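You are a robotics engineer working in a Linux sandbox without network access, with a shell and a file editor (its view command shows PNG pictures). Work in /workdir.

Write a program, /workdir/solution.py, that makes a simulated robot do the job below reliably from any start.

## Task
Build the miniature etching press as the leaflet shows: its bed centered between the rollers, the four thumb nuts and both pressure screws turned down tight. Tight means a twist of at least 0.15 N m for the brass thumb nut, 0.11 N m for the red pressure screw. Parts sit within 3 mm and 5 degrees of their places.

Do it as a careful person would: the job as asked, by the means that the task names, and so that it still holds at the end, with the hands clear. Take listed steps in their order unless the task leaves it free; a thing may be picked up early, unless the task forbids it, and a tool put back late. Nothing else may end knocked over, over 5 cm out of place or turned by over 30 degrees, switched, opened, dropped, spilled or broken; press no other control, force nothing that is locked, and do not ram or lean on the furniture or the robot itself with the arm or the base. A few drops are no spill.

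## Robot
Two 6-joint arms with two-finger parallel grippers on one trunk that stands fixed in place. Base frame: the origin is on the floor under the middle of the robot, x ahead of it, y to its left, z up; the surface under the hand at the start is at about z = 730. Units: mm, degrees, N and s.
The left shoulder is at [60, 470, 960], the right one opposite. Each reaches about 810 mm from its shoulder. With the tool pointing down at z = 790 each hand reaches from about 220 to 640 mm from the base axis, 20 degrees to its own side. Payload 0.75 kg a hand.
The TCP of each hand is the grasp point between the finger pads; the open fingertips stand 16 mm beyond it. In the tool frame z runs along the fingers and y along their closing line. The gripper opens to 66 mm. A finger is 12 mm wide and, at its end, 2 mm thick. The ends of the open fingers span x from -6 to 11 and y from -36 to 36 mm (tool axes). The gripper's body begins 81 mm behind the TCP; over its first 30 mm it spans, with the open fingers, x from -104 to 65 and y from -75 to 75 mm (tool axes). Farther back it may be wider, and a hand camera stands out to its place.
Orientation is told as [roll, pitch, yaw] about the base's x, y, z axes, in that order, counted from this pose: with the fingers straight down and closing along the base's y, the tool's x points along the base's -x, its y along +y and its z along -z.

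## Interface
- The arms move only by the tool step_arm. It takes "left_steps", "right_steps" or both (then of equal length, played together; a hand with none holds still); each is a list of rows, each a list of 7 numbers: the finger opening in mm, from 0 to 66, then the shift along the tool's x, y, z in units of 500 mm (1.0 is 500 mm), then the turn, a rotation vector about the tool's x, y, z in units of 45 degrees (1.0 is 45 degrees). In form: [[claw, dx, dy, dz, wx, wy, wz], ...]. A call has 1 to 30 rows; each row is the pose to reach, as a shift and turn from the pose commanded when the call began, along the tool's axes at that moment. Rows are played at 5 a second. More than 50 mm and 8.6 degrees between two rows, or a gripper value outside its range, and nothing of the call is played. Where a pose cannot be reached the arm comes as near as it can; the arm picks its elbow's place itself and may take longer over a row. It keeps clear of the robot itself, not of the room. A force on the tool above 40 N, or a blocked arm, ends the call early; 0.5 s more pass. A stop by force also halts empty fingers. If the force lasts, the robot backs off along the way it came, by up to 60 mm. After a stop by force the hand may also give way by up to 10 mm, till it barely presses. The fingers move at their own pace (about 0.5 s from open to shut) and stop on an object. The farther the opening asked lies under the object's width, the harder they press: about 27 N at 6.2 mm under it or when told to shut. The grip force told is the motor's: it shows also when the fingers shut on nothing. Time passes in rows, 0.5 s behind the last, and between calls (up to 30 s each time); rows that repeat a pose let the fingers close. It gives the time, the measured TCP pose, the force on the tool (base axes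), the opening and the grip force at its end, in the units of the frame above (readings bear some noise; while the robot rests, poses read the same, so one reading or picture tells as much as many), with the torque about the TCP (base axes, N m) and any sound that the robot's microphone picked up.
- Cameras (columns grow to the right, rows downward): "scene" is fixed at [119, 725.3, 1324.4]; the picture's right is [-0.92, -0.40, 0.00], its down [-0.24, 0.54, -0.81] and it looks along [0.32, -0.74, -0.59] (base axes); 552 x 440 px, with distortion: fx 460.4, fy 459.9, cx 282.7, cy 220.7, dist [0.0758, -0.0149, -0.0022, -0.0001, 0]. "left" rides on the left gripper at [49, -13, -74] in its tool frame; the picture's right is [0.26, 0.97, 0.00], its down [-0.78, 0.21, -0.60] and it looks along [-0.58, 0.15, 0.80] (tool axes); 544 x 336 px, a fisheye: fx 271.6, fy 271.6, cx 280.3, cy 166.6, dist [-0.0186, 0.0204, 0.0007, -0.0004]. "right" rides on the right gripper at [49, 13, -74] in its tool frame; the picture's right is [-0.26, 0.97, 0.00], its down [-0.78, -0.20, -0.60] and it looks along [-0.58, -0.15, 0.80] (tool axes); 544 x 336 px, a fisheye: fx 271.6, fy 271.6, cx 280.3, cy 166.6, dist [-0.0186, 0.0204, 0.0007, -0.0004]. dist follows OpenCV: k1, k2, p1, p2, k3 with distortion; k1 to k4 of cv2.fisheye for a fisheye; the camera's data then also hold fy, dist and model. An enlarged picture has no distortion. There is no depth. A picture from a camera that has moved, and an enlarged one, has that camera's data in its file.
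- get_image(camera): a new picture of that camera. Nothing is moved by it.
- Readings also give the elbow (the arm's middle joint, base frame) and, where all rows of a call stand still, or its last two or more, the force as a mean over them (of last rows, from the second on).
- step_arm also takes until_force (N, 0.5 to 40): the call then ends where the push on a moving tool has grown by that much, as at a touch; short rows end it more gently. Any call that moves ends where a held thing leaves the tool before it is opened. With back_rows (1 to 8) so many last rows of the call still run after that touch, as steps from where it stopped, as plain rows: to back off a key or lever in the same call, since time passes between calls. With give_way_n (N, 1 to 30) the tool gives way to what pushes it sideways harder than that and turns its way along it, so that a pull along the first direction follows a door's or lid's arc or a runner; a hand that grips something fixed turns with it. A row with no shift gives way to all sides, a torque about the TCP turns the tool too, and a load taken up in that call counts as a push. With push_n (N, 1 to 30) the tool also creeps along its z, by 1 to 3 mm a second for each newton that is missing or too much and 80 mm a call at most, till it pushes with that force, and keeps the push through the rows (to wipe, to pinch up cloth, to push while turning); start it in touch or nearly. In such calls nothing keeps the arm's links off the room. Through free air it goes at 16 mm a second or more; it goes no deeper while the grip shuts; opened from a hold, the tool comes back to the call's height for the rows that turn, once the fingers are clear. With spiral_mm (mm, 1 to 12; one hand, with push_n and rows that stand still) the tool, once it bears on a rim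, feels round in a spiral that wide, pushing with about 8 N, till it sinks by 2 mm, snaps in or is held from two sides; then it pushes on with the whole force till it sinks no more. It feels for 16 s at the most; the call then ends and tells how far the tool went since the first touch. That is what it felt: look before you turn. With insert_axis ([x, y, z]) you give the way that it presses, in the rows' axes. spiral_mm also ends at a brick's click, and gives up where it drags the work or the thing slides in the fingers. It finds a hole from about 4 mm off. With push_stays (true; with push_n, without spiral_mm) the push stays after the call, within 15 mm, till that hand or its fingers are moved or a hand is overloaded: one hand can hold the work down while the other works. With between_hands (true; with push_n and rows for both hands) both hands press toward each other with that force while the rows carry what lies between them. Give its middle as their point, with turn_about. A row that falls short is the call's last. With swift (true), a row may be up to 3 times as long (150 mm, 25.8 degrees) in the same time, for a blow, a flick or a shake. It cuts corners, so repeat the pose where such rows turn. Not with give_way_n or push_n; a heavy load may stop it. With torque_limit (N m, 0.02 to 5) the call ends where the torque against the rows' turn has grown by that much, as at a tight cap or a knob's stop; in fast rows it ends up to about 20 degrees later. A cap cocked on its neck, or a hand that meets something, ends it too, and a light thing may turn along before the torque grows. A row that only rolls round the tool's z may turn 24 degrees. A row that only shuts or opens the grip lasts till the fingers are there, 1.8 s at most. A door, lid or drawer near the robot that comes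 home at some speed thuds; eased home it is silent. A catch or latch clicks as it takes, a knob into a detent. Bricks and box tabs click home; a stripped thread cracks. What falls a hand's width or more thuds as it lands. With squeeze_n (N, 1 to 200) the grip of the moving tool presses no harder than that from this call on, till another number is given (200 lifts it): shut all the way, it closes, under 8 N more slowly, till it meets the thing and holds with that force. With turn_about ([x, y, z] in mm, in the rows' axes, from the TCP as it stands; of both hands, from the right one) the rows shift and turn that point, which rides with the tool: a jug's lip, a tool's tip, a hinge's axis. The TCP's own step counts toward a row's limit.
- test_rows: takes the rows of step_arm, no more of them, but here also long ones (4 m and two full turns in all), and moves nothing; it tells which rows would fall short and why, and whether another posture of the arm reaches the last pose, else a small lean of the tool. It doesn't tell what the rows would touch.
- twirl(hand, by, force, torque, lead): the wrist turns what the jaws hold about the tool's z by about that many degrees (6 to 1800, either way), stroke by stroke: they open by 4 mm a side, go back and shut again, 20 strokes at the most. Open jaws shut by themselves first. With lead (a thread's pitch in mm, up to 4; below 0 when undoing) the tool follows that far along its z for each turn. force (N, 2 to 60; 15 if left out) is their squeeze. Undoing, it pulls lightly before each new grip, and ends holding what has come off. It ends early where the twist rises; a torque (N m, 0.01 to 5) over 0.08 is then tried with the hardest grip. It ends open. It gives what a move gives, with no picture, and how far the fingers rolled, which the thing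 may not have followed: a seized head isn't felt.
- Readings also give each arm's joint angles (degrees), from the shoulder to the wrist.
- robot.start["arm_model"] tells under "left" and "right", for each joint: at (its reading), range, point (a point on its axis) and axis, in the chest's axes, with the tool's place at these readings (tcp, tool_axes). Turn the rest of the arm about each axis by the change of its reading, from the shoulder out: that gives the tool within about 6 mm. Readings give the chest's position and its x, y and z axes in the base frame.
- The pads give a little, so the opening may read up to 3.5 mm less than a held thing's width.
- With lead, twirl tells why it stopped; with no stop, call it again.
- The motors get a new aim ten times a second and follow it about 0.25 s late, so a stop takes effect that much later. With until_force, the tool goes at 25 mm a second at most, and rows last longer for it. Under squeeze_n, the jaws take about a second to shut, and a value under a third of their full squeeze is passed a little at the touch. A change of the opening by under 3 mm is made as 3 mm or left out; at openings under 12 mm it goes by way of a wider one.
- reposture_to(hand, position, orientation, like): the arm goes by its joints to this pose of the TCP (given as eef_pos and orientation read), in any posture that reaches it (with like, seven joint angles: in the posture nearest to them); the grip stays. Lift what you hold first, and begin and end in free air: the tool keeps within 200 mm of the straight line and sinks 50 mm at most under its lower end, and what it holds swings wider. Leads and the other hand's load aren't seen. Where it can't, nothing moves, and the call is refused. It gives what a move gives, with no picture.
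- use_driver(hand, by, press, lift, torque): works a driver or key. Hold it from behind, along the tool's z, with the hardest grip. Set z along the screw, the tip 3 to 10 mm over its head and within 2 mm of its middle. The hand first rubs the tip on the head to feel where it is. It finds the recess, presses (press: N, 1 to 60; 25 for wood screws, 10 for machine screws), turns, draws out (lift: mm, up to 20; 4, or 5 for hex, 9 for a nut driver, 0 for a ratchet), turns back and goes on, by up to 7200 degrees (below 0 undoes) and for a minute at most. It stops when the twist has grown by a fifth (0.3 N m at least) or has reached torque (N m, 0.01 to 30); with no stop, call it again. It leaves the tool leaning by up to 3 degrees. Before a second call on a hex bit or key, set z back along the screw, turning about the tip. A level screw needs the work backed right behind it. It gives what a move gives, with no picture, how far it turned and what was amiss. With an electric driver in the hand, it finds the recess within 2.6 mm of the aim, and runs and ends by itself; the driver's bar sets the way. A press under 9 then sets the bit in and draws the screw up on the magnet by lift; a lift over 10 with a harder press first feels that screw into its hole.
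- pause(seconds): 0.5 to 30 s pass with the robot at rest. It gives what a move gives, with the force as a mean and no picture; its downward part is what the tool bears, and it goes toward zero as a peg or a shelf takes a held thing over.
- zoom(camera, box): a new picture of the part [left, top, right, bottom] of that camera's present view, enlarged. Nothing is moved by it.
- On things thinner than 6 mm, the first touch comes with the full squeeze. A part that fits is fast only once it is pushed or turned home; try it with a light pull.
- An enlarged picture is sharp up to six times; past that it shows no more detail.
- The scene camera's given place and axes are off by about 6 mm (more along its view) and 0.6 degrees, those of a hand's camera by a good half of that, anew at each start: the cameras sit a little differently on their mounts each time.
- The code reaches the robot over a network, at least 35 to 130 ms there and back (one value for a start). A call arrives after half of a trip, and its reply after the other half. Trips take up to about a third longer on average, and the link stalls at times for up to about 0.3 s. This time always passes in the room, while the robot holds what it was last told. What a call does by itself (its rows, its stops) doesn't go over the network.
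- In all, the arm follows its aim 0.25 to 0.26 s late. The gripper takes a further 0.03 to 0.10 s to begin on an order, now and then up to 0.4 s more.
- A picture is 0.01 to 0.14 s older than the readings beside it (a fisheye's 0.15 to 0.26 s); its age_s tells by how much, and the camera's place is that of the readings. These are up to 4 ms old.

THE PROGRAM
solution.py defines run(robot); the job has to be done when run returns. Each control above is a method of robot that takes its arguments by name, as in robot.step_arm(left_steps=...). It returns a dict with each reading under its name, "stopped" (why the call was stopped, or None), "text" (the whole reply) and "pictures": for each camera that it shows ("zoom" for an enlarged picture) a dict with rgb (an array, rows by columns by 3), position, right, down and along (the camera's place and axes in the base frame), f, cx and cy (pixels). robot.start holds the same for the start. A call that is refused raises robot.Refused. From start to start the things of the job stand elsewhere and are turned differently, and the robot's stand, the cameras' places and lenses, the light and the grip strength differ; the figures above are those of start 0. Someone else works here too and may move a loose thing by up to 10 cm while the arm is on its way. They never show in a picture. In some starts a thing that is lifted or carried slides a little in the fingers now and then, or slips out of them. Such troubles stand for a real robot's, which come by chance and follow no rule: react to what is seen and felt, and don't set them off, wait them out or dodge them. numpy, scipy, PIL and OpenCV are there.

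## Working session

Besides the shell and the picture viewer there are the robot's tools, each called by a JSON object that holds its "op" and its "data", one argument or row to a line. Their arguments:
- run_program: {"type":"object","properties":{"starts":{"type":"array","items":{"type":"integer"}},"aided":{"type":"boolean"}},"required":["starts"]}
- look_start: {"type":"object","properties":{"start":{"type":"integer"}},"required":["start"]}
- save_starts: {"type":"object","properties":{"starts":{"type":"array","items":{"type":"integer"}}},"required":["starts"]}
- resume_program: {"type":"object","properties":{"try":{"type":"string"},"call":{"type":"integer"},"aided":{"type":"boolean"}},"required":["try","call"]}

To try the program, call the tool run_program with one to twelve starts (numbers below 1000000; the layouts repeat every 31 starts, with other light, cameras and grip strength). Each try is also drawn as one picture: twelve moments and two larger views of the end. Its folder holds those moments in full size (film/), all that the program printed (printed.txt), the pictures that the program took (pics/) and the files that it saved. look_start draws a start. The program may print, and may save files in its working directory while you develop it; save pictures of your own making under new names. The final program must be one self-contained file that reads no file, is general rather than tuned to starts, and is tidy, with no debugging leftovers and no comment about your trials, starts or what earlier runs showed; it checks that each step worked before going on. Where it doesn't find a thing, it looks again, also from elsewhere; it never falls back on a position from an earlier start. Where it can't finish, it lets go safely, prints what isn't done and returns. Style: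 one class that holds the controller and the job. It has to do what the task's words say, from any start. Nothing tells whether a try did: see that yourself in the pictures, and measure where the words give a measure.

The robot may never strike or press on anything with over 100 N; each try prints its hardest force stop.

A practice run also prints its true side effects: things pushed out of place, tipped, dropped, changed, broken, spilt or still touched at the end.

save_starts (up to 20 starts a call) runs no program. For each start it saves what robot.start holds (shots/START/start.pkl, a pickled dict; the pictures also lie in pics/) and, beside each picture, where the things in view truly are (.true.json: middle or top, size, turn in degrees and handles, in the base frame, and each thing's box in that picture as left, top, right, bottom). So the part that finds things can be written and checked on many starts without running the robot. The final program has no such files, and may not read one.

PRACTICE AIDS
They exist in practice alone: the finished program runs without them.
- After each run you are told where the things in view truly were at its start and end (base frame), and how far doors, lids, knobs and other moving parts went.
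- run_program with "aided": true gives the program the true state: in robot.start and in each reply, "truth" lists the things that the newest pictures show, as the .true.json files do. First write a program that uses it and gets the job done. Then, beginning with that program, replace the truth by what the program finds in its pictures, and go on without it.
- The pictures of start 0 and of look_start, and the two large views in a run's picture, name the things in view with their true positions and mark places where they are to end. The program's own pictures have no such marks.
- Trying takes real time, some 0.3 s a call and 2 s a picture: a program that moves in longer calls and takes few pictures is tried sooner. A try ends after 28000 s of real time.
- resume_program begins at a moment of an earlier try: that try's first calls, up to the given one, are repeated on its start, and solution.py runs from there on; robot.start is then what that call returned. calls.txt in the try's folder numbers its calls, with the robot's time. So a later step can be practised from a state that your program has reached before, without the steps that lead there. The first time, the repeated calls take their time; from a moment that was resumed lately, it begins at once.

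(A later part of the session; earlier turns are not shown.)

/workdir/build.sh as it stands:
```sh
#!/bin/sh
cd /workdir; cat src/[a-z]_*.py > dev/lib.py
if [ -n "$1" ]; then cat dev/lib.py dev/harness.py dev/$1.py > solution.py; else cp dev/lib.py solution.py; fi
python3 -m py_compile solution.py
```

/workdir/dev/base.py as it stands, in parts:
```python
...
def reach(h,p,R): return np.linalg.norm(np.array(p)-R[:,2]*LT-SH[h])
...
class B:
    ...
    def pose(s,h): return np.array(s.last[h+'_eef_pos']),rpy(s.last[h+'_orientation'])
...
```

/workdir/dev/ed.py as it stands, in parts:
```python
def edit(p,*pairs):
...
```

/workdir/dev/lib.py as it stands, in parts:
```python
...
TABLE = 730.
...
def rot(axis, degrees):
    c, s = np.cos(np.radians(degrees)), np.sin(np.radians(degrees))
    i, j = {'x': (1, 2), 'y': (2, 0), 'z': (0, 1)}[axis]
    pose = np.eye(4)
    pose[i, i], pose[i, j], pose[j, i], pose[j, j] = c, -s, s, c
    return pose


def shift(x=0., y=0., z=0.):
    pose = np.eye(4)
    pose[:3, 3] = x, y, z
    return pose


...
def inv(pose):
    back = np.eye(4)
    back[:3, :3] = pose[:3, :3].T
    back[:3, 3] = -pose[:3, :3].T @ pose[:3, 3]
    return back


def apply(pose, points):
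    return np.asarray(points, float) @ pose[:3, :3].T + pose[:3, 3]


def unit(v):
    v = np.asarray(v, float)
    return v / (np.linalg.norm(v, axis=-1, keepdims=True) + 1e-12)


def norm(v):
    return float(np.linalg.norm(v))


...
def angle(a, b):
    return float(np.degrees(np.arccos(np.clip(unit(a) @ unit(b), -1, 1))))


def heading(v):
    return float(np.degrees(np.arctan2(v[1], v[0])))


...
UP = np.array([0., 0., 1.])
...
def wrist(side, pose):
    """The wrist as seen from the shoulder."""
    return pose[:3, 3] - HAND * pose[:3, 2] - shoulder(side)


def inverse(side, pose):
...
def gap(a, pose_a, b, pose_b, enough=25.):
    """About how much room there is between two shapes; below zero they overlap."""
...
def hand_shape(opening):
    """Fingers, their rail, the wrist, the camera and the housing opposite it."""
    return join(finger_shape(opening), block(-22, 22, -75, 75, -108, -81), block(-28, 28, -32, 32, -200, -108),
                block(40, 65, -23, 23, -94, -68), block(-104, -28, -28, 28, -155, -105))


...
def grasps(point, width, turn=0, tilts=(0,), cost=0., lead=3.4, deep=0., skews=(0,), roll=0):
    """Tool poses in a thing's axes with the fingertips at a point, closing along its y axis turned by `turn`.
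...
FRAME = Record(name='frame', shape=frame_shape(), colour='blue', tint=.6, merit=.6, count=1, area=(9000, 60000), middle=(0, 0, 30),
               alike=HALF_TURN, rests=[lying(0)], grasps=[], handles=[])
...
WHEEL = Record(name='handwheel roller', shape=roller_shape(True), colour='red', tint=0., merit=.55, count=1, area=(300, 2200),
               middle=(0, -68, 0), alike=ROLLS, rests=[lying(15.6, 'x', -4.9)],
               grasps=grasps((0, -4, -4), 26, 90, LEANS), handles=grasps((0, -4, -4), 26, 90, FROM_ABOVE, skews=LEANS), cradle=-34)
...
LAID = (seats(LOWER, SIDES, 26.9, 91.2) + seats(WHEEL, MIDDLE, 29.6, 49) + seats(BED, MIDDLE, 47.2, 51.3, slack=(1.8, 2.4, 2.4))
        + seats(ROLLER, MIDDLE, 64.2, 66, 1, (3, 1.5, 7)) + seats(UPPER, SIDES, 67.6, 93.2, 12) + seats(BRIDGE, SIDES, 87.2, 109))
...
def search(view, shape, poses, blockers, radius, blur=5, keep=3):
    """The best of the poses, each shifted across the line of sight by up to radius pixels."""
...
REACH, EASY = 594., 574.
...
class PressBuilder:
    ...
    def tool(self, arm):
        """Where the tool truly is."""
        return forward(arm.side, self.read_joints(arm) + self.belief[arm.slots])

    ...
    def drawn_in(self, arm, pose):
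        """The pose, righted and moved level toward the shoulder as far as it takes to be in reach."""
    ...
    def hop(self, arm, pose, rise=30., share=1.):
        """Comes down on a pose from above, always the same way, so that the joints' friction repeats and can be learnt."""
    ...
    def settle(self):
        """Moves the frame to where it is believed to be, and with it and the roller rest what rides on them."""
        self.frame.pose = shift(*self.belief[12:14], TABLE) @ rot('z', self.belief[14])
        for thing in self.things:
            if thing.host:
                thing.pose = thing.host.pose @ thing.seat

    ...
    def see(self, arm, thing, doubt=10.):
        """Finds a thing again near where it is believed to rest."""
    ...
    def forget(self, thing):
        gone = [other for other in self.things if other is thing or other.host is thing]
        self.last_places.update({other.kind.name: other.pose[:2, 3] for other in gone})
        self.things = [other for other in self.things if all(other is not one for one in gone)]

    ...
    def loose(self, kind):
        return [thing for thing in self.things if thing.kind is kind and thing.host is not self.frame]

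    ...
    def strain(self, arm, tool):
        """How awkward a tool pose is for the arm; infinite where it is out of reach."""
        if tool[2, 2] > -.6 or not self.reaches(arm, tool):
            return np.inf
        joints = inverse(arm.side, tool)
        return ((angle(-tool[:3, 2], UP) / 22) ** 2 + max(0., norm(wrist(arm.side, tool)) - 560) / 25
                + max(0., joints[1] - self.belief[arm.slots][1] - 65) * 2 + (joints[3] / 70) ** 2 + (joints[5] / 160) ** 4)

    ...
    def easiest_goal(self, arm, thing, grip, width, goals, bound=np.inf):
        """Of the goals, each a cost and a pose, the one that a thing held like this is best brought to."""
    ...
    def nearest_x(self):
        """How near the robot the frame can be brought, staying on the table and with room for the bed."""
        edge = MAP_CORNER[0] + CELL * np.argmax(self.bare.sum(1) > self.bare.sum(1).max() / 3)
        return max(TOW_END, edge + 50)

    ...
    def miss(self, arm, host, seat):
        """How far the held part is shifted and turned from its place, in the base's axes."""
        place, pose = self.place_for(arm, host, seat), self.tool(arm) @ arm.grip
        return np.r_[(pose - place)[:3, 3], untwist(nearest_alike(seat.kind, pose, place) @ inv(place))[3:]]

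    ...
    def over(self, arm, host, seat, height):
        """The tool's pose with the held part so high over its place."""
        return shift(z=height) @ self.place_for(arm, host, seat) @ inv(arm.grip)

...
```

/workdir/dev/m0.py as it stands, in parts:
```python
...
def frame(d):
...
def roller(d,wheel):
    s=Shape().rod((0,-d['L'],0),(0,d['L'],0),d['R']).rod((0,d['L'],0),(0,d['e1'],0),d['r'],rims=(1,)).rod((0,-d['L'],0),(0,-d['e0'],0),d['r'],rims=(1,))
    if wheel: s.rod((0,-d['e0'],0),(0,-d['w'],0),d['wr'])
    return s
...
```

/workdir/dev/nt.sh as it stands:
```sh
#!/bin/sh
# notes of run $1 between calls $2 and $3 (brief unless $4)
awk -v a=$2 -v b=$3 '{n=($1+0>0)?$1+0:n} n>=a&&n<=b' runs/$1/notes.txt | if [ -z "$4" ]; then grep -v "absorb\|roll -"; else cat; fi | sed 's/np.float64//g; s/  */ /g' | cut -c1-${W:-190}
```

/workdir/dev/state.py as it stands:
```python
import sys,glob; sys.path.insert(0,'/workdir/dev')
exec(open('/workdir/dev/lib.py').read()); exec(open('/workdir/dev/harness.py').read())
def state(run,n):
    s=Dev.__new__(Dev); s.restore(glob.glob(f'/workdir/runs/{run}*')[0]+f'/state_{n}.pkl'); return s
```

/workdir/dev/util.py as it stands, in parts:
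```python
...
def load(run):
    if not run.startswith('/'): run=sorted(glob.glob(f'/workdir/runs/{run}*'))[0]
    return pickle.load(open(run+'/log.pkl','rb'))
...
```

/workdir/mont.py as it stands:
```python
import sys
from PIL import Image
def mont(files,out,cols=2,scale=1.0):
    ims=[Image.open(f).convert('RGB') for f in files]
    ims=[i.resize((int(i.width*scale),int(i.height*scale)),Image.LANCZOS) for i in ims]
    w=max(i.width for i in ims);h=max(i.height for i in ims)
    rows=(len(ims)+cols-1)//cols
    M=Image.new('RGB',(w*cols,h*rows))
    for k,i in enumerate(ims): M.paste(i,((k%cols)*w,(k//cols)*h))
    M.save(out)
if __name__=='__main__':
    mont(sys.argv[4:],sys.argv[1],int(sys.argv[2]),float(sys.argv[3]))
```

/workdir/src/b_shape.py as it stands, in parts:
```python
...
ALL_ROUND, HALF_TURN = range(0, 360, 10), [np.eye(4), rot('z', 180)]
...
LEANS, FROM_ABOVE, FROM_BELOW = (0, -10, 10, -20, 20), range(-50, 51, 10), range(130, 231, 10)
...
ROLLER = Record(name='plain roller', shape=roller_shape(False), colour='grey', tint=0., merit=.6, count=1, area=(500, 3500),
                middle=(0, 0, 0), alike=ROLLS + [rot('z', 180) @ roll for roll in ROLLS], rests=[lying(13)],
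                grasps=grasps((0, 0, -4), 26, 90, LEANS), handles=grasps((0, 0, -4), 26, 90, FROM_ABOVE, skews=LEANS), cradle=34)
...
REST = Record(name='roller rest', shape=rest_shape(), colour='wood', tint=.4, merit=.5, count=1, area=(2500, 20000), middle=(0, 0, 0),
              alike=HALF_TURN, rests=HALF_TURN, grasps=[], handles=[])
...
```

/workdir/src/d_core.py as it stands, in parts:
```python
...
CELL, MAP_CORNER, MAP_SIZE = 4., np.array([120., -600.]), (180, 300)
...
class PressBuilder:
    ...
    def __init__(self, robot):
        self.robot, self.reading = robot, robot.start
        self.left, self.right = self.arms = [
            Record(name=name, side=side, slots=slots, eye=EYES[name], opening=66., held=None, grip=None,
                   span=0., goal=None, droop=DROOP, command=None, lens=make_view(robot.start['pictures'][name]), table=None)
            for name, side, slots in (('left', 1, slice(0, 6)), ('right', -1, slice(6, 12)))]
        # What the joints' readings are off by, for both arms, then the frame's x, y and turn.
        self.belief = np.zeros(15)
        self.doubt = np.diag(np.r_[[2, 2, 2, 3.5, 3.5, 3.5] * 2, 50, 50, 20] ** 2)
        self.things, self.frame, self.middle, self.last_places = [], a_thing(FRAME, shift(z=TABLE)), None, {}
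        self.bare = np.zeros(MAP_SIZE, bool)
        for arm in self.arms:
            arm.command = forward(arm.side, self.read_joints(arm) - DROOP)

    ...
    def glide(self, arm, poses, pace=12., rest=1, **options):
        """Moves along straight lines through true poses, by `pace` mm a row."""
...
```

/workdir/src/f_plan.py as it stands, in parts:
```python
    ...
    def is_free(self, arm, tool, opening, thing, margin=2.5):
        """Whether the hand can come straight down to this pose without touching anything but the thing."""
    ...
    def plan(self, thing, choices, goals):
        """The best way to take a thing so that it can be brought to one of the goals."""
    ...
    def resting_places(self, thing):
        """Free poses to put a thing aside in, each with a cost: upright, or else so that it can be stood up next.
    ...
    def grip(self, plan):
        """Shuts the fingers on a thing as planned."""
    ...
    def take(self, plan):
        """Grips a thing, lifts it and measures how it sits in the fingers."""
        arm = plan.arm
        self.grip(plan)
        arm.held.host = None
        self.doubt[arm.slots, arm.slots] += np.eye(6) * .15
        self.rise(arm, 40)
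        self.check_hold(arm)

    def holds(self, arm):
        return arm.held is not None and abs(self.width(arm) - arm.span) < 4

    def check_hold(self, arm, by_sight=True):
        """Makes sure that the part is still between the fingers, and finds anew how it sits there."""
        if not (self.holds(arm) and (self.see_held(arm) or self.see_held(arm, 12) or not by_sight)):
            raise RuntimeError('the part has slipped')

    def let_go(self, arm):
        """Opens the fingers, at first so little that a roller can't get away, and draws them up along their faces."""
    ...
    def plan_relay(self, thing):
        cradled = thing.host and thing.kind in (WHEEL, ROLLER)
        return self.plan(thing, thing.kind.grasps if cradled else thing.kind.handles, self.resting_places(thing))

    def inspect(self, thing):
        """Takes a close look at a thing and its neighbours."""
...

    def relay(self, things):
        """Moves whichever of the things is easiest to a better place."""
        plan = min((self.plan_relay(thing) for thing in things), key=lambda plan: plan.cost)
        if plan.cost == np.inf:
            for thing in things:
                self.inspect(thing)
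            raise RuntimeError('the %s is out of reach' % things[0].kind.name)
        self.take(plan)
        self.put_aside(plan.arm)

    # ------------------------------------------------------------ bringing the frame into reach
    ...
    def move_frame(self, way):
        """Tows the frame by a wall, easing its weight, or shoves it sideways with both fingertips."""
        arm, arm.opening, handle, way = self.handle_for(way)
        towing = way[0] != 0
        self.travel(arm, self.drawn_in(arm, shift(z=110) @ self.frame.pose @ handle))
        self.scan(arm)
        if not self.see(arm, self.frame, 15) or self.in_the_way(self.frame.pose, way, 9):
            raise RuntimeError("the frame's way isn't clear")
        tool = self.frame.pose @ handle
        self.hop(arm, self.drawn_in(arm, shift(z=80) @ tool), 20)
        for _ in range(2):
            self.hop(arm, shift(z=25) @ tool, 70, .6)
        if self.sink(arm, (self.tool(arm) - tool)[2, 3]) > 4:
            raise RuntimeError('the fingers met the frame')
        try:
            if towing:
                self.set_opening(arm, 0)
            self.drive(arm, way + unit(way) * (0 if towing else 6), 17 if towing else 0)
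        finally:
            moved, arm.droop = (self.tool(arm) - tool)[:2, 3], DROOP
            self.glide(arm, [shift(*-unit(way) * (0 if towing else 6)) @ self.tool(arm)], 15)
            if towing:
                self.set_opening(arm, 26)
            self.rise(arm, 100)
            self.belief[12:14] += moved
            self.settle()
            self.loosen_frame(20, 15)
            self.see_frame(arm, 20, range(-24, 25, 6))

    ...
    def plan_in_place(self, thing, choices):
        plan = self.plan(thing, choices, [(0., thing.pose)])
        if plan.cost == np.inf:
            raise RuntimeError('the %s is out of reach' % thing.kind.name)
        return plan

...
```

```bash
cd /workdir; ls runs/056_start28/state_* runs/056_start24/state_* | sort -V | head -50 | tr '\n' ' '; cat > dev/t_edge.py <<'E'
from state import *
ims=[]
for run in ('056_start24','056_start28','056_start55','056_start59'):
    ns=sorted(int(p.split('_')[-1][:-4]) for p in glob.glob('/workdir/runs/%s/state_*'%run))
    for n in ns[1],ns[-1]:
        s=state(run,n); c=s.bare.sum(1)
        print(run,n,s.nearest_x()-50,[(int(120+4*i),int(c[i])) for i in range(42,56)],c.max())
    s=state(run,ns[1]); ims.append(cv2.resize(s.bare.astype(np.uint8)*255,None,fx=2,fy=2,interpolation=0))
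cv2.imwrite('/workdir/pics/a.png',np.r_[np.c_[ims[0],ims[1]],np.c_[ims[2],ims[3]]])
E
cd dev; python3 t_edge.py; cd ..; W=170 dev/nt.sh 056_start55 325 365
```

```text
runs/056_start24/state_39.pkl runs/056_start24/state_94.pkl runs/056_start24/state_210.pkl runs/056_start24/state_265.pkl runs/056_start24/state_344.pkl runs/056_start24/state_388.pkl runs/056_start24/state_420.pkl runs/056_start24/state_487.pkl runs/056_start24/state_530.pkl runs/056_start24/state_537.pkl runs/056_start24/state_600.pkl runs/056_start24/state_634.pkl runs/056_start24/state_678.pkl runs/056_start24/state_685.pkl runs/056_start24/state_766.pkl runs/056_start24/state_852.pkl runs/056_start24/state_980.pkl runs/056_start24/state_1043.pkl runs/056_start24/state_1106.pkl runs/056_start24/state_1185.pkl runs/056_start24/state_1188.pkl runs/056_start24/state_1191.pkl runs/056_start28/state_39.pkl runs/056_start28/state_85.pkl runs/056_start28/state_171.pkl runs/056_start28/state_214.pkl runs/056_start28/state_255.pkl runs/056_start28/state_305.pkl runs/056_start28/state_341.pkl runs/056_start28/state_377.pkl runs/056_start28/state_422.pkl runs/056_start28/state_463.pkl runs/056_start28/state_535.pkl runs/056_start28/state_573.pkl runs/056_start28/state_605.pkl runs/056_start28/state_612.pkl runs/056_start28/state_703.pkl runs/056_start28/state_786.pkl runs/056_start28/state_873.pkl runs/056_start28/state_931.pkl runs/056_start28/state_1012.pkl runs/056_start28/state_1093.pkl runs/056_start28/state_1096.pkl runs/056_start28/state_1099.pkl 056_start24 94 316.0 [(288, 0), (292, 0), (296, 0), (300, 0), (304, 0), (308, 0), (312, 8), (316, 138), (320, 240), (324, 296), (328, 297), (332, 297), (336, 297), (340, 297)] 297
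056_start24 1191 316.0 [(288, 0), (292, 0), (296, 1), (300, 0), (304, 3), (308, 2), (312, 9), (316, 145), (320, 247), (324, 296), (328, 297), (332, 297), (336, 297), (340, 297)] 299
056_start28 85 316.0 [(288, 0), (292, 0), (296, 0), (300, 0), (304, 0), (308, 0), (312, 0), (316, 159), (320, 230), (324, 228), (328, 223), (332, 252), (336, 298), (340, 299)] 299
056_start28 1099 316.0 [(288, 0), (292, 0), (296, 0), (300, 0), (304, 0), (308, 0), (312, 0), (316, 159), (320, 230), (324, 231), (328, 264), (332, 280), (336, 298), (340, 299)] 299
056_start55 89 320.0 [(288, 0), (292, 0), (296, 0), (300, 0), (304, 0), (308, 0), (312, 0), (316, 76), (320, 266), (324, 296), (328, 296), (332, 297), (336, 296), (340, 297)] 297
056_start55 1245 316.0 [(288, 0), (292, 0), (296, 0), (300, 0), (304, 0), (308, 0), (312, 9), (316, 114), (320, 266), (324, 296), (328, 296), (332, 297), (336, 298), (340, 298)] 299
056_start59 83 320.0 [(288, 0), (292, 0), (296, 0), (300, 0), (304, 0), (308, 0), (312, 2), (316, 93), (320, 237), (324, 240), (328, 233), (332, 263), (336, 299), (340, 299)] 299
056_start59 1062 320.0 [(288, 0), (292, 1), (296, 1), (300, 0), (304, 0), (308, 0), (312, 3), (316, 93), (320, 237), (324, 242), (328, 246), (332, 268), (336, 299), (340, 299)] 299
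327 held handwheel s0.87 n189 change [ 0.04 -0.1 -0.54 4.41 -0.01 -0.16] pos [-2.13 -0.19 10.9 ] w 25.2
328 see frame s0.89 n424 t0.95 b0.00 [ 5.54 -1.67 -2.69 -0.27 -1.05 -0.16]
329 hop err [-3.61 -0.42 -8.39] [-0.47 0.55 -0.28] droop [0.24 0.82 1.29 0.12 0. 0.01]
331 hop err [ 0.08 -0.45 -0.11] [-0.03 -0.01 0.21] droop [ 0.21 0.66 1.63 0.15 -0.17 0.19]
332 held handwheel s0.84 n179 change [ 0. -0.02 -0.03 0.11 0. 0.03] pos [-2.11 -0.19 10.93] w 25.2
333 see frame s0.84 n402 t0.93 b0.00 [ 1.93 -0.12 -0.67 0.1 -0.24 -0.07]
335 hop err [-0.37 0.18 -0.64] [-0.11 0.05 -0.15] droop [ 0.21 0.78 1.47 0.18 -0.07 0.12]
337 sink 6.4 short 1.0 moved [ 1.67 1.81 -5.33] F [-5.1, -7.6, -0.1]
338 sink 16.4 short 11.9 moved [ 0.26 0.96 -4.54] F [1.2, 3.9, 10.2]
339 rise 14 [-1.84 0.64 12.18]
341 hop err [0.74 0.26 0.31] [ 0.1 -0.13 -0.02] droop [ 0.19 0.77 1.44 0.18 -0.12 0.09]
342 held handwheel s0.83 n193 change [-0.06 -0.01 0.8 7.66 -0. -0.08] pos [-2.05 -0.13 10.14] w 25.2
343 see frame s0.86 n389 t0.92 b0.00 [-0.14 0.23 -0.21 0.05 0.14 0.07]
345 hop err [ -4.12 -12.68 6.08] [ 0.84 -1.03 0.69] droop [ 0.1 -0.3 2. 0.08 -1.2 0.42]
347 hop err [ -7.85 -18.79 -2.34] [-0.41 0.33 0.01] droop [-0.04 -0.3 2. 0.16 -1.2 0.44]
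349 hop err [-10.42 -18.57 -6.81] [-0.57 0.85 0.06] droop [-0.05 -0.3 2. 0.21 -1.2 0.61]
350 held handwheel s0.82 n168 change [ -0.04 -0.13 -1.17 -14.75 0.01 0.05] pos [-2.16 -0.09 11.31] w 25.2
351 NOT SEEN frame s0.41 n483 t0.66 b0.18 [ 0.83 3.33 0.18 -0.87 -0.9 -0.73]
351 NOT SEEN frame s0.38 n435 t0.75 b0.08 [ -6.33 -13.6 -4.23 -0.14 0.17 10.25]
352 STOP stopped in row 11 (right hand): the force on the tool passed its limit at 40 N (the readings are from after the stop); the commanded pose is now the measured one
352 !!!! FAILED RuntimeError('stopped in row 11 (right hand): the force on the tool passed its limit at 40 N (the readings are from after the stop); the commanded pose is
354 rise 108 [-10.42 0.48 112.55]
354 -- insert right handwheel roller [ 0. 0. 29.6] t 500.1
357 held handwheel s0.89 n186 change [ 0.13 0.08 -0.63 3.37 0.01 -0.2 ] pos [-2.2 -0.22 11.95] w 25.2
358 NOT SEEN frame s0.39 n403 t0.69 b0.13 [ 0.12 -7.79 -3.58 0.92 4.47 -0.46]
358 NOT SEEN frame s0.53 n307 t0.85 b0.01 [ -5.11 -21.31 -10.14 -0.28 1.16 7.93]
358 !!!! FAILED RuntimeError("the frame can't be seen") t 502.8 ['lay', 'insert', 'insert']
360 rise 51 [-1.93 1.26 47.62]
365 see frame s0.88 n559 t0.91 b0.00 [-13.32 -20.02 -2.61 0.3 0.11 7.22]
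365 -- insert right handwheel roller [ 0. 0. 29.6] t 517.4
```

View /workdir/pics/a.png

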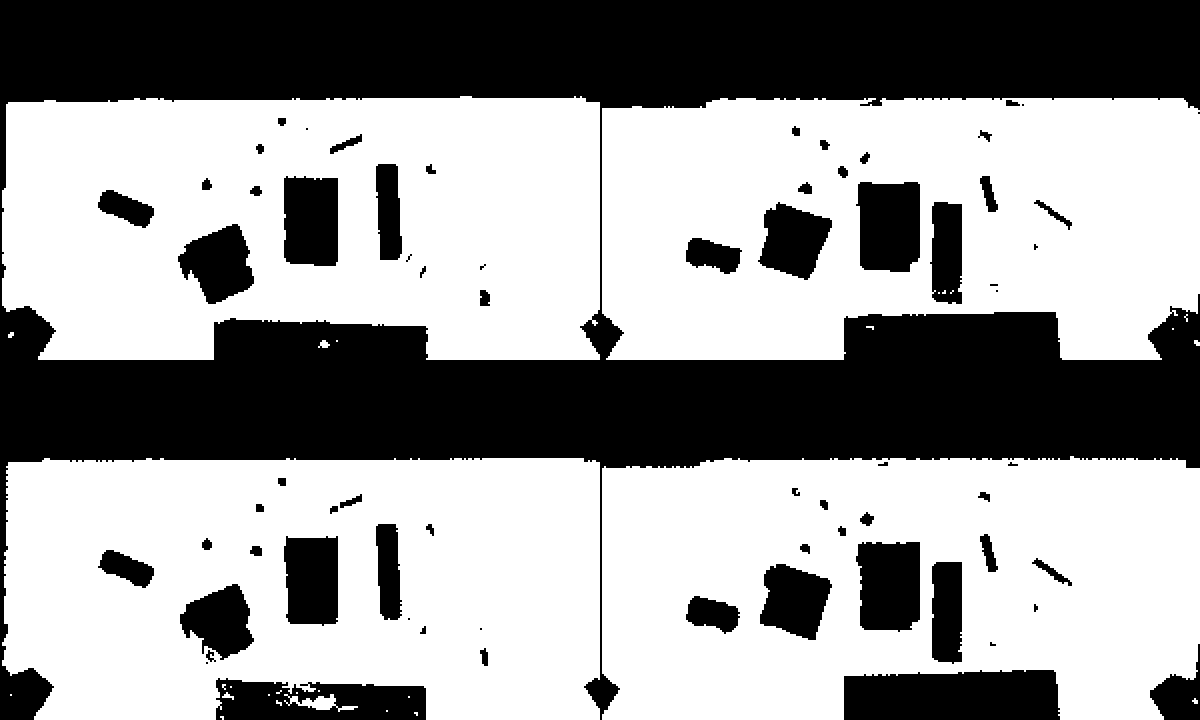

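```bash
cd /workdir; W=170 dev/nt.sh 056_start55 305 327 | grep -v "hop err"; cd runs/056_start55; ls v03[2-5]*.jpg | tr '\n' ' '; python3 ../../mont.py ../../pics/a.png 3 0.75 v0332.jpg v0333.jpg v0342.jpg v0343.jpg v0350.jpg v0351.jpg; cd ../..; sed -n '/^WHEEL\|^ROLLER /,+4p' src/b_shape.py; sed -n '/^def grasps/,/^$/p' src/b_shape.py
```

```text
305 see_seated True s0.75 lower bearing [ 0.09 41.95 25.78] tilt 1.2
305 seated 1 lower bearing [ 0.09 -0.05 -1.12] 1.2 TRUE [-0.3 42. 26. ]
305 ==== MARK lay lower bearing t 405.4
305 -- take right handwheel roller [ 615.13 -167.35 755. ] cost 1.4 tilt 20 t 405.4
312 see roller rest s0.74 n490 t0.83 b0.06 [-1.26 -1.09 -2.67 0.78 1. 1.24]
315 see roller rest s0.71 n510 t0.82 b0.08 [ 0.25 -0.57 -0.1 0.31 0.77 -0.04]
317 see roller rest s0.68 n532 t0.80 b0.08 [ 0.35 -0.05 -0.39 -0.14 0.67 -0.22]
320 sink 23.1 short -2.0 moved [ 0.06 -0.78 -25.04] F [-4.2, -2.8, 3.5]
322 rise 40 [-3.89 0.76 30.12]
323 held handwheel s0.89 n192 change [ 0.15 1.04 -0.68 -0.53 -0. 0.14] pos [-2.24 -0.15 10.36] w 25.2
323 -- insert right handwheel roller [ 0. 0. 29.6] t 432.8
327 held handwheel s0.87 n189 change [ 0.04 -0.1 -0.54 4.41 -0.01 -0.16] pos [-2.13 -0.19 10.9 ] w 25.2
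v0323.jpg v0327.jpg v0328.jpg v0332.jpg v0333.jpg v0342.jpg v0343.jpg v0350.jpg v0351.jpg v0357.jpg v0358.jpg WHEEL = Record(name='handwheel roller', shape=roller_shape(True), colour='red', tint=0., merit=.55, count=1, area=(300, 2200),
               middle=(0, -68, 0), alike=ROLLS, rests=[lying(15.6, 'x', -4.9)],
               grasps=grasps((0, -4, -4), 26, 90, LEANS), handles=grasps((0, -4, -4), 26, 90, FROM_ABOVE, skews=LEANS), cradle=-34)
ROLLER = Record(name='plain roller', shape=roller_shape(False), colour='grey', tint=0., merit=.6, count=1, area=(500, 3500),
                middle=(0, 0, 0), alike=ROLLS + [rot('z', 180) @ roll for roll in ROLLS], rests=[lying(13)],
def grasps(point, width, turn=0, tilts=(0,), cost=0., lead=3.4, deep=0., skews=(0,), roll=0):
    """Tool poses in a thing's axes with the fingertips at a point, closing along its y axis turned by `turn`.
```

View /workdir/pics/a.png

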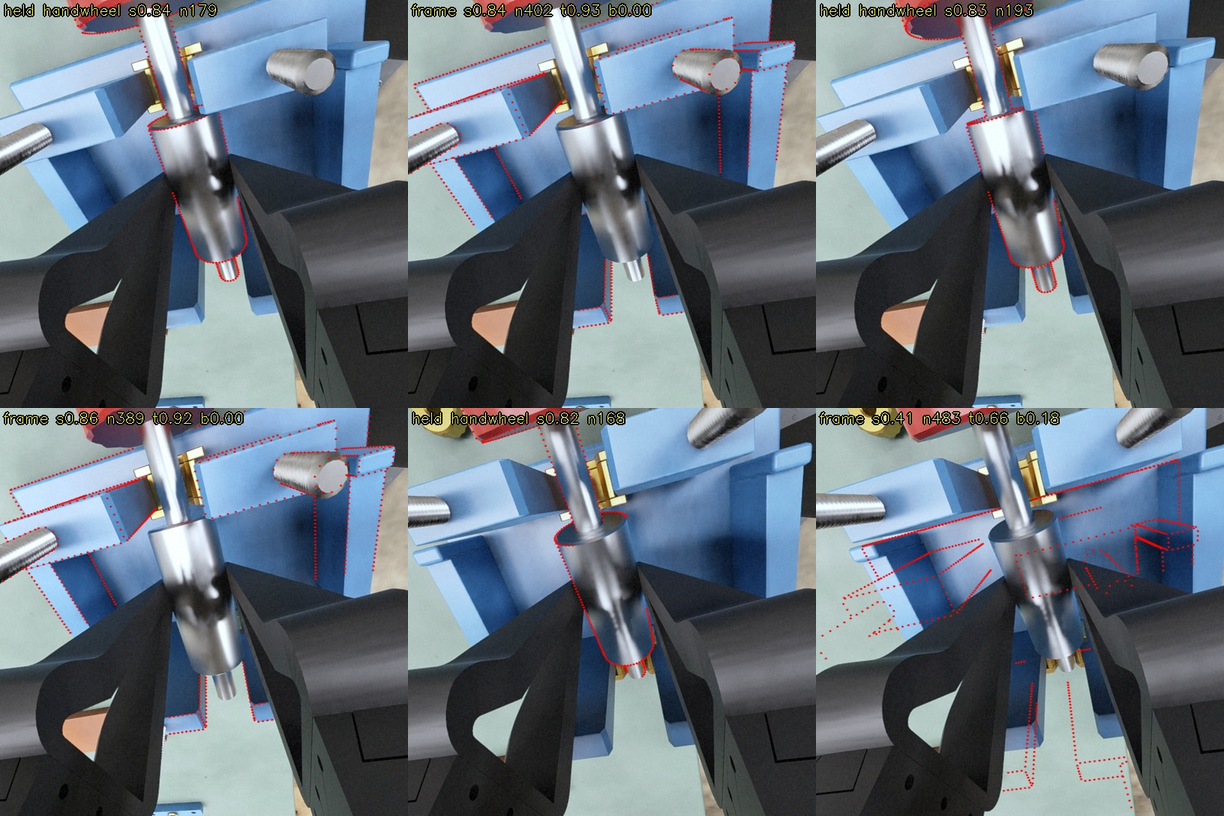

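```bash
cd /workdir/dev; cat > t_snag.py <<'E'
from state import *
s=state('056_start55',305); L={e[0]:e for e in pickle.load(open('/workdir/runs/056_start55/log.pkl','rb'))}
arm=s.right; w=[t for t in s.things if t.kind is WHEEL][0]; w.host=None; arm.held=w; seat=LAID[2]
for n in (324,329,335,338,344,345,347,349):
    _,_,_,s.reading,st=L[n]; s.belief=st['belief']; s.settle(); arm.grip=st['arms']['right']['grip']
    if n==324:
        _,arm.goal=s.easiest_goal(arm,w,arm.grip,25.2,[(0.,shift(z=seat.drop)@s.frame.pose@seat.pose)])
    out=[]
    for h in (0,10,22,40,52):
        t=s.over(arm,s.frame,seat,h); out.append(round(gap(hand_shape(25),t,FRAME.shape,s.frame.pose,10),1))
    print(n,'tilt %.1f'%angle(-t[:3,2],UP),out,'now',round(gap(hand_shape(25),s.tool(arm),FRAME.shape,s.frame.pose,10),1), s.miss(arm,s.frame,seat), seat.entry, seat.drop)
E
python3 t_snag.py; cd ..; grep -a "held handwheel" runs/05[26]_*/notes.txt | awk '{print}' | sed 's/  */ /g' | python3 -c "
import sys,re
from collections import defaultdict
D=defaultdict(list)
for l in sys.stdin:
    v=[float(x) for x in re.search(r'change \[(.*?)\]',l).group(1).split()]
    D[l.split('/')[1]].append(round((v[3]**2+v[5]**2)**.5,1))
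for k,v in D.items(): print(k,v)
"
```

```text
324 tilt 0.7 [np.float64(2.7), np.float64(6.6), np.float64(5.2), 10, 10] now 10 [ 244.56 -203.37  107.08   -0.74   -0.02   21.19] 19.4 0.0
329 tilt 3.7 [np.float64(7.2), np.float64(9.5), 10, 10, 10] now 10 [-7.15 -6.34 73.79 -0.55 -0.01  0.25] 19.4 0.0
335 tilt 3.8 [np.float64(7.3), np.float64(9.4), 10, 10, 10] now 10 [-0.4   0.17 21.75 -0.05 -0.    0.14] 19.4 0.0
338 tilt 3.8 [np.float64(7.3), np.float64(9.4), 10, 10, 10] now 7.8 [ 1.61  3.08 11.9   0.62  0.02  0.14] 19.4 0.0
344 tilt 11.4 [np.float64(2.4), np.float64(3.9), np.float64(6.7), 10, 10] now 4.6 [-14.27 -23.5   79.63   0.21   0.01   0.09] 19.4 0.0
345 tilt 11.4 [np.float64(2.4), np.float64(3.9), np.float64(6.7), 10, 10] now 8.7 [ -3.95 -12.49  28.49   1.03   0.03  -0.5 ] 19.4 0.0
347 tilt 11.4 [np.float64(2.4), np.float64(3.9), np.float64(6.7), 10, 10] now 2.8 [ -7.92 -18.85  20.06  -0.33  -0.01  -0.09] 19.4 0.0
349 tilt 11.4 [np.float64(2.4), np.float64(3.9), np.float64(6.7), 10, 10] now 1.7 [-10.52 -18.73  15.59  -0.85  -0.02  -0.17] 19.4 0.0
052_start155 [0.7, 0.1, 0.1, 1.6]
052_start158 [0.3, 1.3, 0.3, 0.7]
052_start164 [0.5, 0.1, 0.1]
052_start174 [0.3, 0.7, 0.8]
052_start22 [0.5, 0.1, 0.0]
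052_start45 [0.3, 1.0, 0.2, 0.7]
052_start49 [0.7, 0.2, 0.2]
052_start51 [0.4, 1.2, 0.1]
052_start52 [0.5, 0.1, 0.4]
052_start53 [0.6, 0.4, 0.2]
052_start54 [0.8, 0.0, 0.1]
052_start84 [0.4, 0.1, 0.0]
056_start24 [0.1, 1.2, 0.3, 1.7]
056_start28 [1.0, 0.1, 0.1, 0.9]
056_start55 [0.5, 4.4, 0.1, 7.7, 14.8, 3.4, 0.3, 0.1]
056_start59 [0.3, 0.1, 0.3]
```

```bash
cd /workdir; W=170 dev/nt.sh 056_start24 420 462 | grep -v "hop err"; sed -n '/^def grasps/,/^KINDS/p' src/b_shape.py; grep -n "JOINT_LOW" src/a_geo.py
```

```text
420 see_seated True s0.89 bed [-0.4 -0.66 47.13] tilt 0.6
420 seated 1 bed [-0.4 -0.66 -0.07] 0.6 TRUE [-1. 0. 46.]
420 ==== MARK lay bed t 546.6
426 see roller rest s0.68 n566 t0.95 b0.01 [-7.17 9.64 3.12 3.8 2.13 1.15]
426 !!!! FAILED RuntimeError('the plain roller is out of reach') t 554.6 ['lay', 'fetch', 'relay']
429 rise 9 [-0.14 0.44 11.26]
429 -- take right plain roller [ 671.73 -135.78 755. ] cost 10.9 tilt 30 t 559.9
432 see roller rest s0.77 n360 t0.91 b0.00 [ 1.33 -2.81 -0.25 -0.32 0.04 -1.06]
435 see roller rest s0.79 n214 t0.97 b0.00 [ 0.37 -0.42 -1.16 -0.16 0.25 0.03]
437 see roller rest s0.81 n213 t0.97 b0.00 [ 0.65 0.31 1.71 0. -0.05 -0.02]
439 sink 22.6 short 0.1 moved [ -2.84 -1.73 -22.49] F [-13.5, -7.1, 3.4]
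441 rise 40 [-0.66 0.19 34.95]
442 held plain rol s0.93 n142 change [-0.14 -0.92 -1.55 -0.5 -0. -0.02] pos [ 2.23 -0.14 14.57] w 25.2
442 -- aside plain roller
446 held plain rol s0.94 n141 change [ 0.02 -0.07 -0.23 -0.17 0. -0.02] pos [ 2.15 -0.12 14.8 ] w 25.2
450 sink 5.5 short 1.9 moved [ 1.53 0.03 -3.61] F [-8.5, 1.3, 6.3]
454 rise 40 [ 0.14 0.3 41.17]
454 let go plain roller [0.4 0.1 0.1] [1.8 0. 0. ] [0. 0.3 0. ] [ 0.2 -0.6 41.4]
455 see plain roller s0.73 n143 t0.31 b0.31 [ 8.04 -0.52 0.06 0.35 0. 1.32]
455 put at [ 520. -460. 743.]
455 -- take right plain roller [ 519.27 -449.51 743. ] cost 0.4 tilt 10 t 595.2
459 see plain roller s0.77 n159 t0.35 b0.36 [ 0.89 1.51 0.2 0.58 -0. 0.08]
462 see plain roller s0.77 n156 t0.31 b0.39 [-0.5 -0.7 -0.52 -0.76 0. -1.37]
def grasps(point, width, turn=0, tilts=(0,), cost=0., lead=3.4, deep=0., skews=(0,), roll=0):
    """Tool poses in a thing's axes with the fingertips at a point, closing along its y axis turned by `turn`.

    Fingers that come askew turn the thing square as they shut.
    """
    tools = [shift(*point) @ rot('z', turn) @ rot('x', roll) @ rot('y', tilt) @ DOWN @ rot('z', flip) @ shift(-lead, 0, deep - 16)
             for tilt in tilts for flip in (0, 180)]
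    return [Record(tool=rot('z', skew) @ tool, grip=inv(tool), width=width, cost=cost + abs(skew) / 3) for tool in tools for skew in skews]


def lying(height, axis='x', degrees=0.):
    return shift(z=height) @ rot(axis, degrees)


ALL_ROUND, HALF_TURN = range(0, 360, 10), [np.eye(4), rot('z', 180)]
SPINS, ROLLS = [rot('z', a) for a in range(0, 360, 15)], [rot('y', a) for a in ALL_ROUND]
LEANS, FROM_ABOVE, FROM_BELOW = (0, -10, 10, -20, 20), range(-50, 51, 10), range(130, 231, 10)

# The sorts of things. area: of its patch of colour in mm^2; middle: of that patch; alike: turns that leave it the same;
# rests: the ways it can lie, the usual one first; grasps: for putting it in place, the first also for turning it down;
# handles: only for moving it about;
# pinch: how far under its width the fingers shut to spin it; tight: the twist that it needs in N m.
FRAME = Record(name='frame', shape=frame_shape(), colour='blue', tint=.6, merit=.6, count=1, area=(9000, 60000), middle=(0, 0, 30),
               alike=HALF_TURN, rests=[lying(0)], grasps=[], handles=[])
LOWER = Record(name='lower bearing', shape=bearing_shape(8.9, 6.6, 5.4, 7.6, 13.8, 1), colour='brass', tint=.5, merit=.6, count=2,
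               area=(150, 1500), middle=(0, 0, 0), alike=HALF_TURN,
               rests=[lying(9), lying(9.5, 'x', 90), lying(14, 'y', 90), lying(9, 'x', 180)],
               grasps=grasps((0, 0, -5.5), 19, 0, (0, -10, 10)),
               handles=grasps((0, 0, -5), 19, 0, ALL_ROUND, skews=LEANS) + grasps((0, 7, 0), 27.8, 90, ALL_ROUND, 1, skews=LEANS))
UPPER = Record(name='upper bearing', shape=bearing_shape(10.9, 9.4, 5.55, 8.65, 16, -1), colour='grey', tint=.3, merit=.6, count=2,
               area=(200, 1700), middle=(0, 0, 0), alike=HALF_TURN,
               rests=[lying(11), lying(9.5, 'x', 90), lying(14, 'y', 90), lying(11, 'x', 180)],
               grasps=grasps((0, 0, 5), 19, 0, (0, -10, 10)),
               handles=grasps((0, 0, 5), 19, 0, ALL_ROUND, skews=LEANS) + grasps((0, 7, 0), 27.8, 90, ALL_ROUND, 1, skews=LEANS))
BRIDGE = Record(name='bridge', shape=bridge_shape(), colour='blue', tint=.6, merit=.6, count=2, area=(350, 2800), middle=(0, 0, 0),
                alike=HALF_TURN, rests=[lying(5), lying(8, 'x', 90), lying(8, 'x', 180)],
                grasps=grasps((0, 0, -1.5), 16, 0, (0, -10, 10)),
                handles=grasps((0, 0, 0), 16, 0, ALL_ROUND, skews=LEANS) + grasps((20, 0, 0), 16, 0, ALL_ROUND, .5)
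                + [grasp for x in (-17, 17) for grasp in grasps((x, -1.5, 0), 10, 0, FROM_ABOVE, roll=90)])
NUT = Record(name='thumb nut', shape=nut_shape(), colour='brass', tint=.6, merit=.45, count=4, area=(40, 800), middle=(0, 0, 0),
             alike=SPINS, rests=[lying(7), lying(8.8, 'x', 50), lying(9.7, 'x', 90), lying(7, 'x', 180)],
             grasps=grasps((0, 0, -1), 19.6, lead=1)[:1] + grasps((0, 0, 2), 19.6, 0, (10, 20, 30), 2, 2, 3),
             handles=grasps((0, 0, 2), 19.4, 0, ALL_ROUND, deep=3) + grasps((0, 0, .5), 19.4, 0, FROM_BELOW, 1, deep=2),
             pinch=5.5, tight=.15)
SCREW = Record(name='pressure screw', shape=screw_shape(), colour='red', tint=.5, merit=.45, count=2, area=(150, 1200), middle=(0, 0, 17),
               alike=SPINS, rests=[lying(28), lying(7.5, 'x', 73), lying(22, 'x', 180)],
               grasps=grasps((0, 0, 13), 25.6, lead=1)[:1] + grasps((0, 0, 16.5), 25.6, 0, (10, 20, 30), 2, 2, 4), pinch=4.3, tight=.11,
               handles=grasps((0, 0, 16.5), 25.4, 0, ALL_ROUND, deep=4.5) + grasps((0, 0, 18.5), 25.4, 0, ALL_ROUND, 3, deep=4)
               + grasps((0, -7, 17), 10, cost=10, roll=90) + grasps((0, 0, 6), 12, 0, FROM_BELOW, 5))
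WHEEL = Record(name='handwheel roller', shape=roller_shape(True), colour='red', tint=0., merit=.55, count=1, area=(300, 2200),
               middle=(0, -68, 0), alike=ROLLS, rests=[lying(15.6, 'x', -4.9)],
               grasps=grasps((0, -4, -4), 26, 90, LEANS), handles=grasps((0, -4, -4), 26, 90, FROM_ABOVE, skews=LEANS), cradle=-34)
ROLLER = Record(name='plain roller', shape=roller_shape(False), colour='grey', tint=0., merit=.6, count=1, area=(500, 3500),
                middle=(0, 0, 0), alike=ROLLS + [rot('z', 180) @ roll for roll in ROLLS], rests=[lying(13)],
                grasps=grasps((0, 0, -4), 26, 90, LEANS), handles=grasps((0, 0, -4), 26, 90, FROM_ABOVE, skews=LEANS), cradle=34)
BED = Record(name='bed', shape=join(block(-95, 95, -29, 29, -4, 4)), colour='orange', tint=.6, merit=.55, count=1, area=(5000, 16000),
             middle=(0, 0, 0), alike=HALF_TURN, rests=[lying(4)],
             grasps=grasps((53, 0, -1), 58, 0, (10, 20)) + grasps((85, 0, -1), 58, 0, (0, -10, 10, 20), 3),
             handles=[grasp for x in (0, 30, 55, 85) for grasp in grasps((x, 0, -1), 58, 0, FROM_ABOVE, x * x / 2000)])
REST = Record(name='roller rest', shape=rest_shape(), colour='wood', tint=.4, merit=.5, count=1, area=(2500, 20000), middle=(0, 0, 0),
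              alike=HALF_TURN, rests=HALF_TURN, grasps=[], handles=[])
BLOCK = Record(name='screw block', shape=screw_block_shape(), colour='wood', tint=.5, merit=.55, count=1, area=(900, 7000),
               middle=(0, 0, 15), alike=HALF_TURN, rests=[lying(0)], grasps=[], handles=[])
KINDS = FRAME, BED, BRIDGE, LOWER, UPPER, NUT, SCREW, WHEEL, ROLLER, BLOCK, REST
101:JOINT_LOW, JOINT_HIGH = np.array([-170, -95, 24, -165, 14, -168.]), np.array([170, 69, 170, 165, 120, 168.])
```

```bash
cd /workdir; python3 - <<'E'
exec(open('dev/ed.py').read())
edit('src/f_plan.py',("""        return self.plan(thing, thing.kind.grasps if cradled else thing.kind.handles, self.resting_places(thing))
""","""        return self.plan(thing, [grasp for grasp in thing.kind.handles if not (cradled and grasp.skew)], self.resting_places(thing))
"""),
("""                self.check_hold(arm)
                if not self.see(arm, host, 2 if attempt else 12) and not attempt:
                    raise RuntimeError("the %s can't be seen" % host.kind.name)
""","""                self.check_hold(arm)
                if not self.see(arm, host, 2 if attempt else 12) and not attempt:
                    raise RuntimeError("the %s can't be seen" % host.kind.name)
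                tool = self.over(arm, host, seat, seat.drop)
                if norm(wrist(arm.side, tool)) > REACH + 5 or not self.is_free(arm, tool, arm.span, arm.held, -1.):
                    raise RuntimeError('the %s has turned in the fingers' % seat.kind.name)
"""),
("""        towing = way[0] != 0
""","""        towing, start = way[0] != 0, self.frame.pose
"""),
("""        tool = self.frame.pose @ handle
        self.hop(arm, self.drawn_in(arm, shift(z=80) @ tool), 20)
""","""        tool, way = self.frame.pose @ handle, unit(way) * max(norm(way) + unit(way) @ (start - self.frame.pose)[:2, 3], 3)
        self.hop(arm, self.drawn_in(arm, shift(z=80) @ tool), 20)
"""))
edit('src/b_shape.py',("""    return [Record(tool=rot('z', skew) @ tool, grip=inv(tool), width=width, cost=cost + abs(skew) / 3) for tool in tools for skew in skews]
""","""    return [Record(tool=rot('z', skew) @ tool, grip=inv(tool), width=width, skew=skew, cost=cost + abs(skew) / 3)
            for tool in tools for skew in skews]
"""))
E
./build.sh; cd dev; cat > t_far.py <<'E'
from state import *
for run,n in (('056_start24',420),('056_start55',421)):
  n=max(k for k in (int(p.split('_')[-1][:-4]) for p in glob.glob('/workdir/runs/%s/state_*'%run)) if k<=n+2)
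  for d in (0,10,20,30,40):
    s=state(run,n); s.note=lambda *a:0
    L={e[0]:e for e in pickle.load(open('/workdir/runs/%s/log.pkl'%run,'rb'))} if d==0 else L; s.reading=[L[k][3] for k in range(n) if 'left_eef_pos' in L[k][3]][-1]
    r=s.loose(REST)[0]; r.pose=shift(.88*d,.47*d)@r.pose; s.settle(); t=s.loose(ROLLER)[0]
    p=s.plan_relay(t); print(run,d,t.pose[:3,3],p.cost, p.cost<np.inf and angle(-(t.pose@p.tool)[:3,2],UP))
E
python3 t_far.py
cat >> t_snag.py <<'E'
    print('   reach',norm(wrist(-1,s.over(arm,s.frame,seat,0))))
E
python3 t_snag.py | grep reach
```

```text
056_start24 0 [ 681.61 -140.43  755.  ] inf False
056_start24 10 [ 690.41 -135.73  755.  ] inf False
056_start24 20 [ 699.21 -131.03  755.  ] inf False
056_start24 30 [ 708.01 -126.33  755.  ] inf False
056_start24 40 [ 716.81 -121.63  755.  ] inf False
056_start55 0 [ 681.36 -142.4   755.  ] inf False
056_start55 10 [ 690.16 -137.7   755.  ] inf False
056_start55 20 [ 698.96 -133.    755.  ] inf False
056_start55 30 [ 707.76 -128.3   755.  ] inf False
056_start55 40 [ 716.56 -123.6   755.  ] inf False
   reach 582.786455664203
   reach 595.66710260734
   reach 595.9817657395978
   reach 595.9817657395978
   reach 619.8515951346385
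   reach 619.8515951346385
   reach 619.8515951346385
   reach 619.8515951346385
```

```bash
cd /workdir/dev; cat > t_far2.py <<'E'
from state import *
for run,n in (('056_start24',420),('056_start55',421)):
    n=max(k for k in (int(p.split('_')[-1][:-4]) for p in glob.glob('/workdir/runs/%s/state_*'%run)) if k<=n+2)
    s=state(run,n); s.note=lambda *a:0
    L={e[0]:e for e in pickle.load(open('/workdir/runs/%s/log.pkl'%run,'rb'))}; s.reading=[L[k][3] for k in range(n) if 'left_eef_pos' in L[k][3]][-1]
    t=s.loose(ROLLER)[0]; r=t.host; arm=s.right; print(run,s.belief[6:12], heading(t.pose[:2,1]))
    for tilt in (20,30,40,50,-20,-30,-40,-50):
      for fl in 0,1:
        g=grasps((0,0,-4),26,90,(tilt,))[fl]
        for roll in (-40,-30,-20,-10,0,10,20,30,40):
            tool=t.pose@rot('y',roll)@g.tool
            if norm(wrist(-1,tool))<600:
                print(tilt,fl,roll,'r %.0f'%norm(wrist(-1,tool)),(inverse(-1,tool)-s.belief[6:12]).round(),'strain %.1f'%s.strain(arm,tool),'free',s.is_free(arm,tool,40,t),'gap %.1f'%min(gap(hand_shape(40),shift(z=u)@tool,r.kind.shape,r.pose,10) for u in (0,20,45)), 'low %.1f'%(apply(tool,hand_shape(40).corners)[:,2].min()-TABLE))
E
python3 t_far2.py; sed -n '/^def rest_shape/,/^$/p' lib.py
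```

```text
056_start24 [-0.99 -0.63  0.59  4.69  1.61 -3.71] 113.14241345949354
20 0 -40 r 592 [ 37.  72.  35. -46.  44. -43.] strain inf free False gap 0.8 low 6.8
20 1 -40 r 589 [ 37.  71.  38. -47.  43. 138.] strain inf free False gap 0.7 low 6.7
-20 0 -40 r 575 [  23.   66.   47.   36.   32. -123.] strain 7.9 free False gap 0.7 low 6.7
-20 1 -40 r 577 [22. 67. 46. 36. 32. 57.] strain 9.0 free False gap 0.8 low 6.8
-30 0 -40 r 588 [  20.   72.   39.   46.   43. -132.] strain inf free False gap -1.9 low 6.1
-30 1 -40 r 591 [19. 73. 36. 46. 44. 49.] strain inf free False gap -1.9 low 6.2
056_start55 [-0.85 -0.58  0.39  4.62  1.72 -3.52] 112.9968871877483
20 0 -40 r 591 [ 37.  72.  36. -46.  43. -43.] strain inf free False gap 0.8 low 6.8
20 1 -40 r 588 [ 37.  71.  39. -47.  42. 138.] strain inf free False gap 0.7 low 6.7
-20 0 -40 r 574 [  23.   66.   48.   36.   31. -123.] strain 7.1 free False gap 0.7 low 6.7
-20 1 -40 r 576 [22. 67. 47. 36. 32. 57.] strain 8.2 free False gap 0.8 low 6.8
-30 0 -40 r 587 [  19.   71.   40.   47.   42. -132.] strain inf free False gap -1.9 low 6.1
-30 1 -40 r 590 [19. 72. 38. 46. 43. 48.] strain inf free False gap -1.9 low 6.2
def rest_shape(*cradles):
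    """The rollers' rest, with a roller in each of the cradles that are given by their x."""
    return join(block(-62, 62, -58, 58, 0, 6), *(block(-55, 55, y - 3, y + 3, 6, 20) for y in (-43, 43)),
                *(block(x - 3.9, x + 3.9, y - 3, y + 3, 20, 26.6) for x in (-43.6, -24.4, 24.4, 43.6) for y in (-43, 43)),
                *(roller_shape(x < 0, x, CRADLE) for x in cradles))
```

```bash
cd /workdir; python3 - <<'E'
exec(open('dev/ed.py').read())
edit('src/b_shape.py',("""              alike=HALF_TURN, rests=HALF_TURN, grasps=[], handles=[])
""","""              alike=HALF_TURN, rests=HALF_TURN, grasps=grasps((0, 43, 12), 6, 0, FROM_ABOVE), handles=[])
"""))
edit('src/f_plan.py',("""            for thing in things:
                self.inspect(thing)
            raise RuntimeError('the %s is out of reach' % things[0].kind.name)
""","""            for thing in things:
                self.inspect(thing)
                if [thing] == [other for other in self.things if other.host and other.host.kind is REST]:
                    self.draw_rest(thing)
            raise RuntimeError('the %s is out of reach' % things[0].kind.name)
"""),
("""    def relay(self, things):
""","""    def draw_rest(self, roller):
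        \"\"\"Slides the rest a little nearer, but only once, if the last roller on it is beyond reach.\"\"\"
        if self.rest_drawn or self.plan_relay(roller).cost < np.inf:
            return
        plan = self.plan_in_place(roller.host, REST.grasps)
        self.grip(plan)
        self.rest_drawn, tool = True, self.tool(plan.arm)
        try:
            self.glide(plan.arm, [shift(*-36 * unit(wrist(plan.arm.side, tool)[:2])) @ tool], 4)
        finally:
            self.let_go(plan.arm)
            self.forget(plan.thing)

    def relay(self, things):
"""))
edit('src/d_core.py',("""        self.bare = np.zeros(MAP_SIZE, bool)
""","""        self.bare, self.rest_drawn = np.zeros(MAP_SIZE, bool), False
"""))
E
grep -n "Record" src/a_geo.py | head; grep -n "def is_movable" -A4 src/*.py; cat dev/full.py; ls dev/x*.py
```

```text
8:from types import SimpleNamespace as Record
src/b_shape.py:277:def is_movable(thing):
src/b_shape.py-278-    return bool(thing.kind.handles) and not thing.host
src/b_shape.py-279-
src/b_shape.py-280-
src/b_shape.py-281-def can_tumble(kind):
def run(robot):
    s=Dev(robot)
    try: s.build()
    finally: s.save()
dev/x1.py
dev/x10.py
dev/x11.py
dev/x12.py
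dev/x13.py
dev/x14.py
dev/x15.py
dev/x16.py
dev/x17.py
dev/x18.py
dev/x19.py
dev/x2.py
dev/x20.py
dev/x3.py
dev/x4.py
dev/x5.py
dev/x6.py
dev/x7.py
dev/x8.py
dev/x9.py
```

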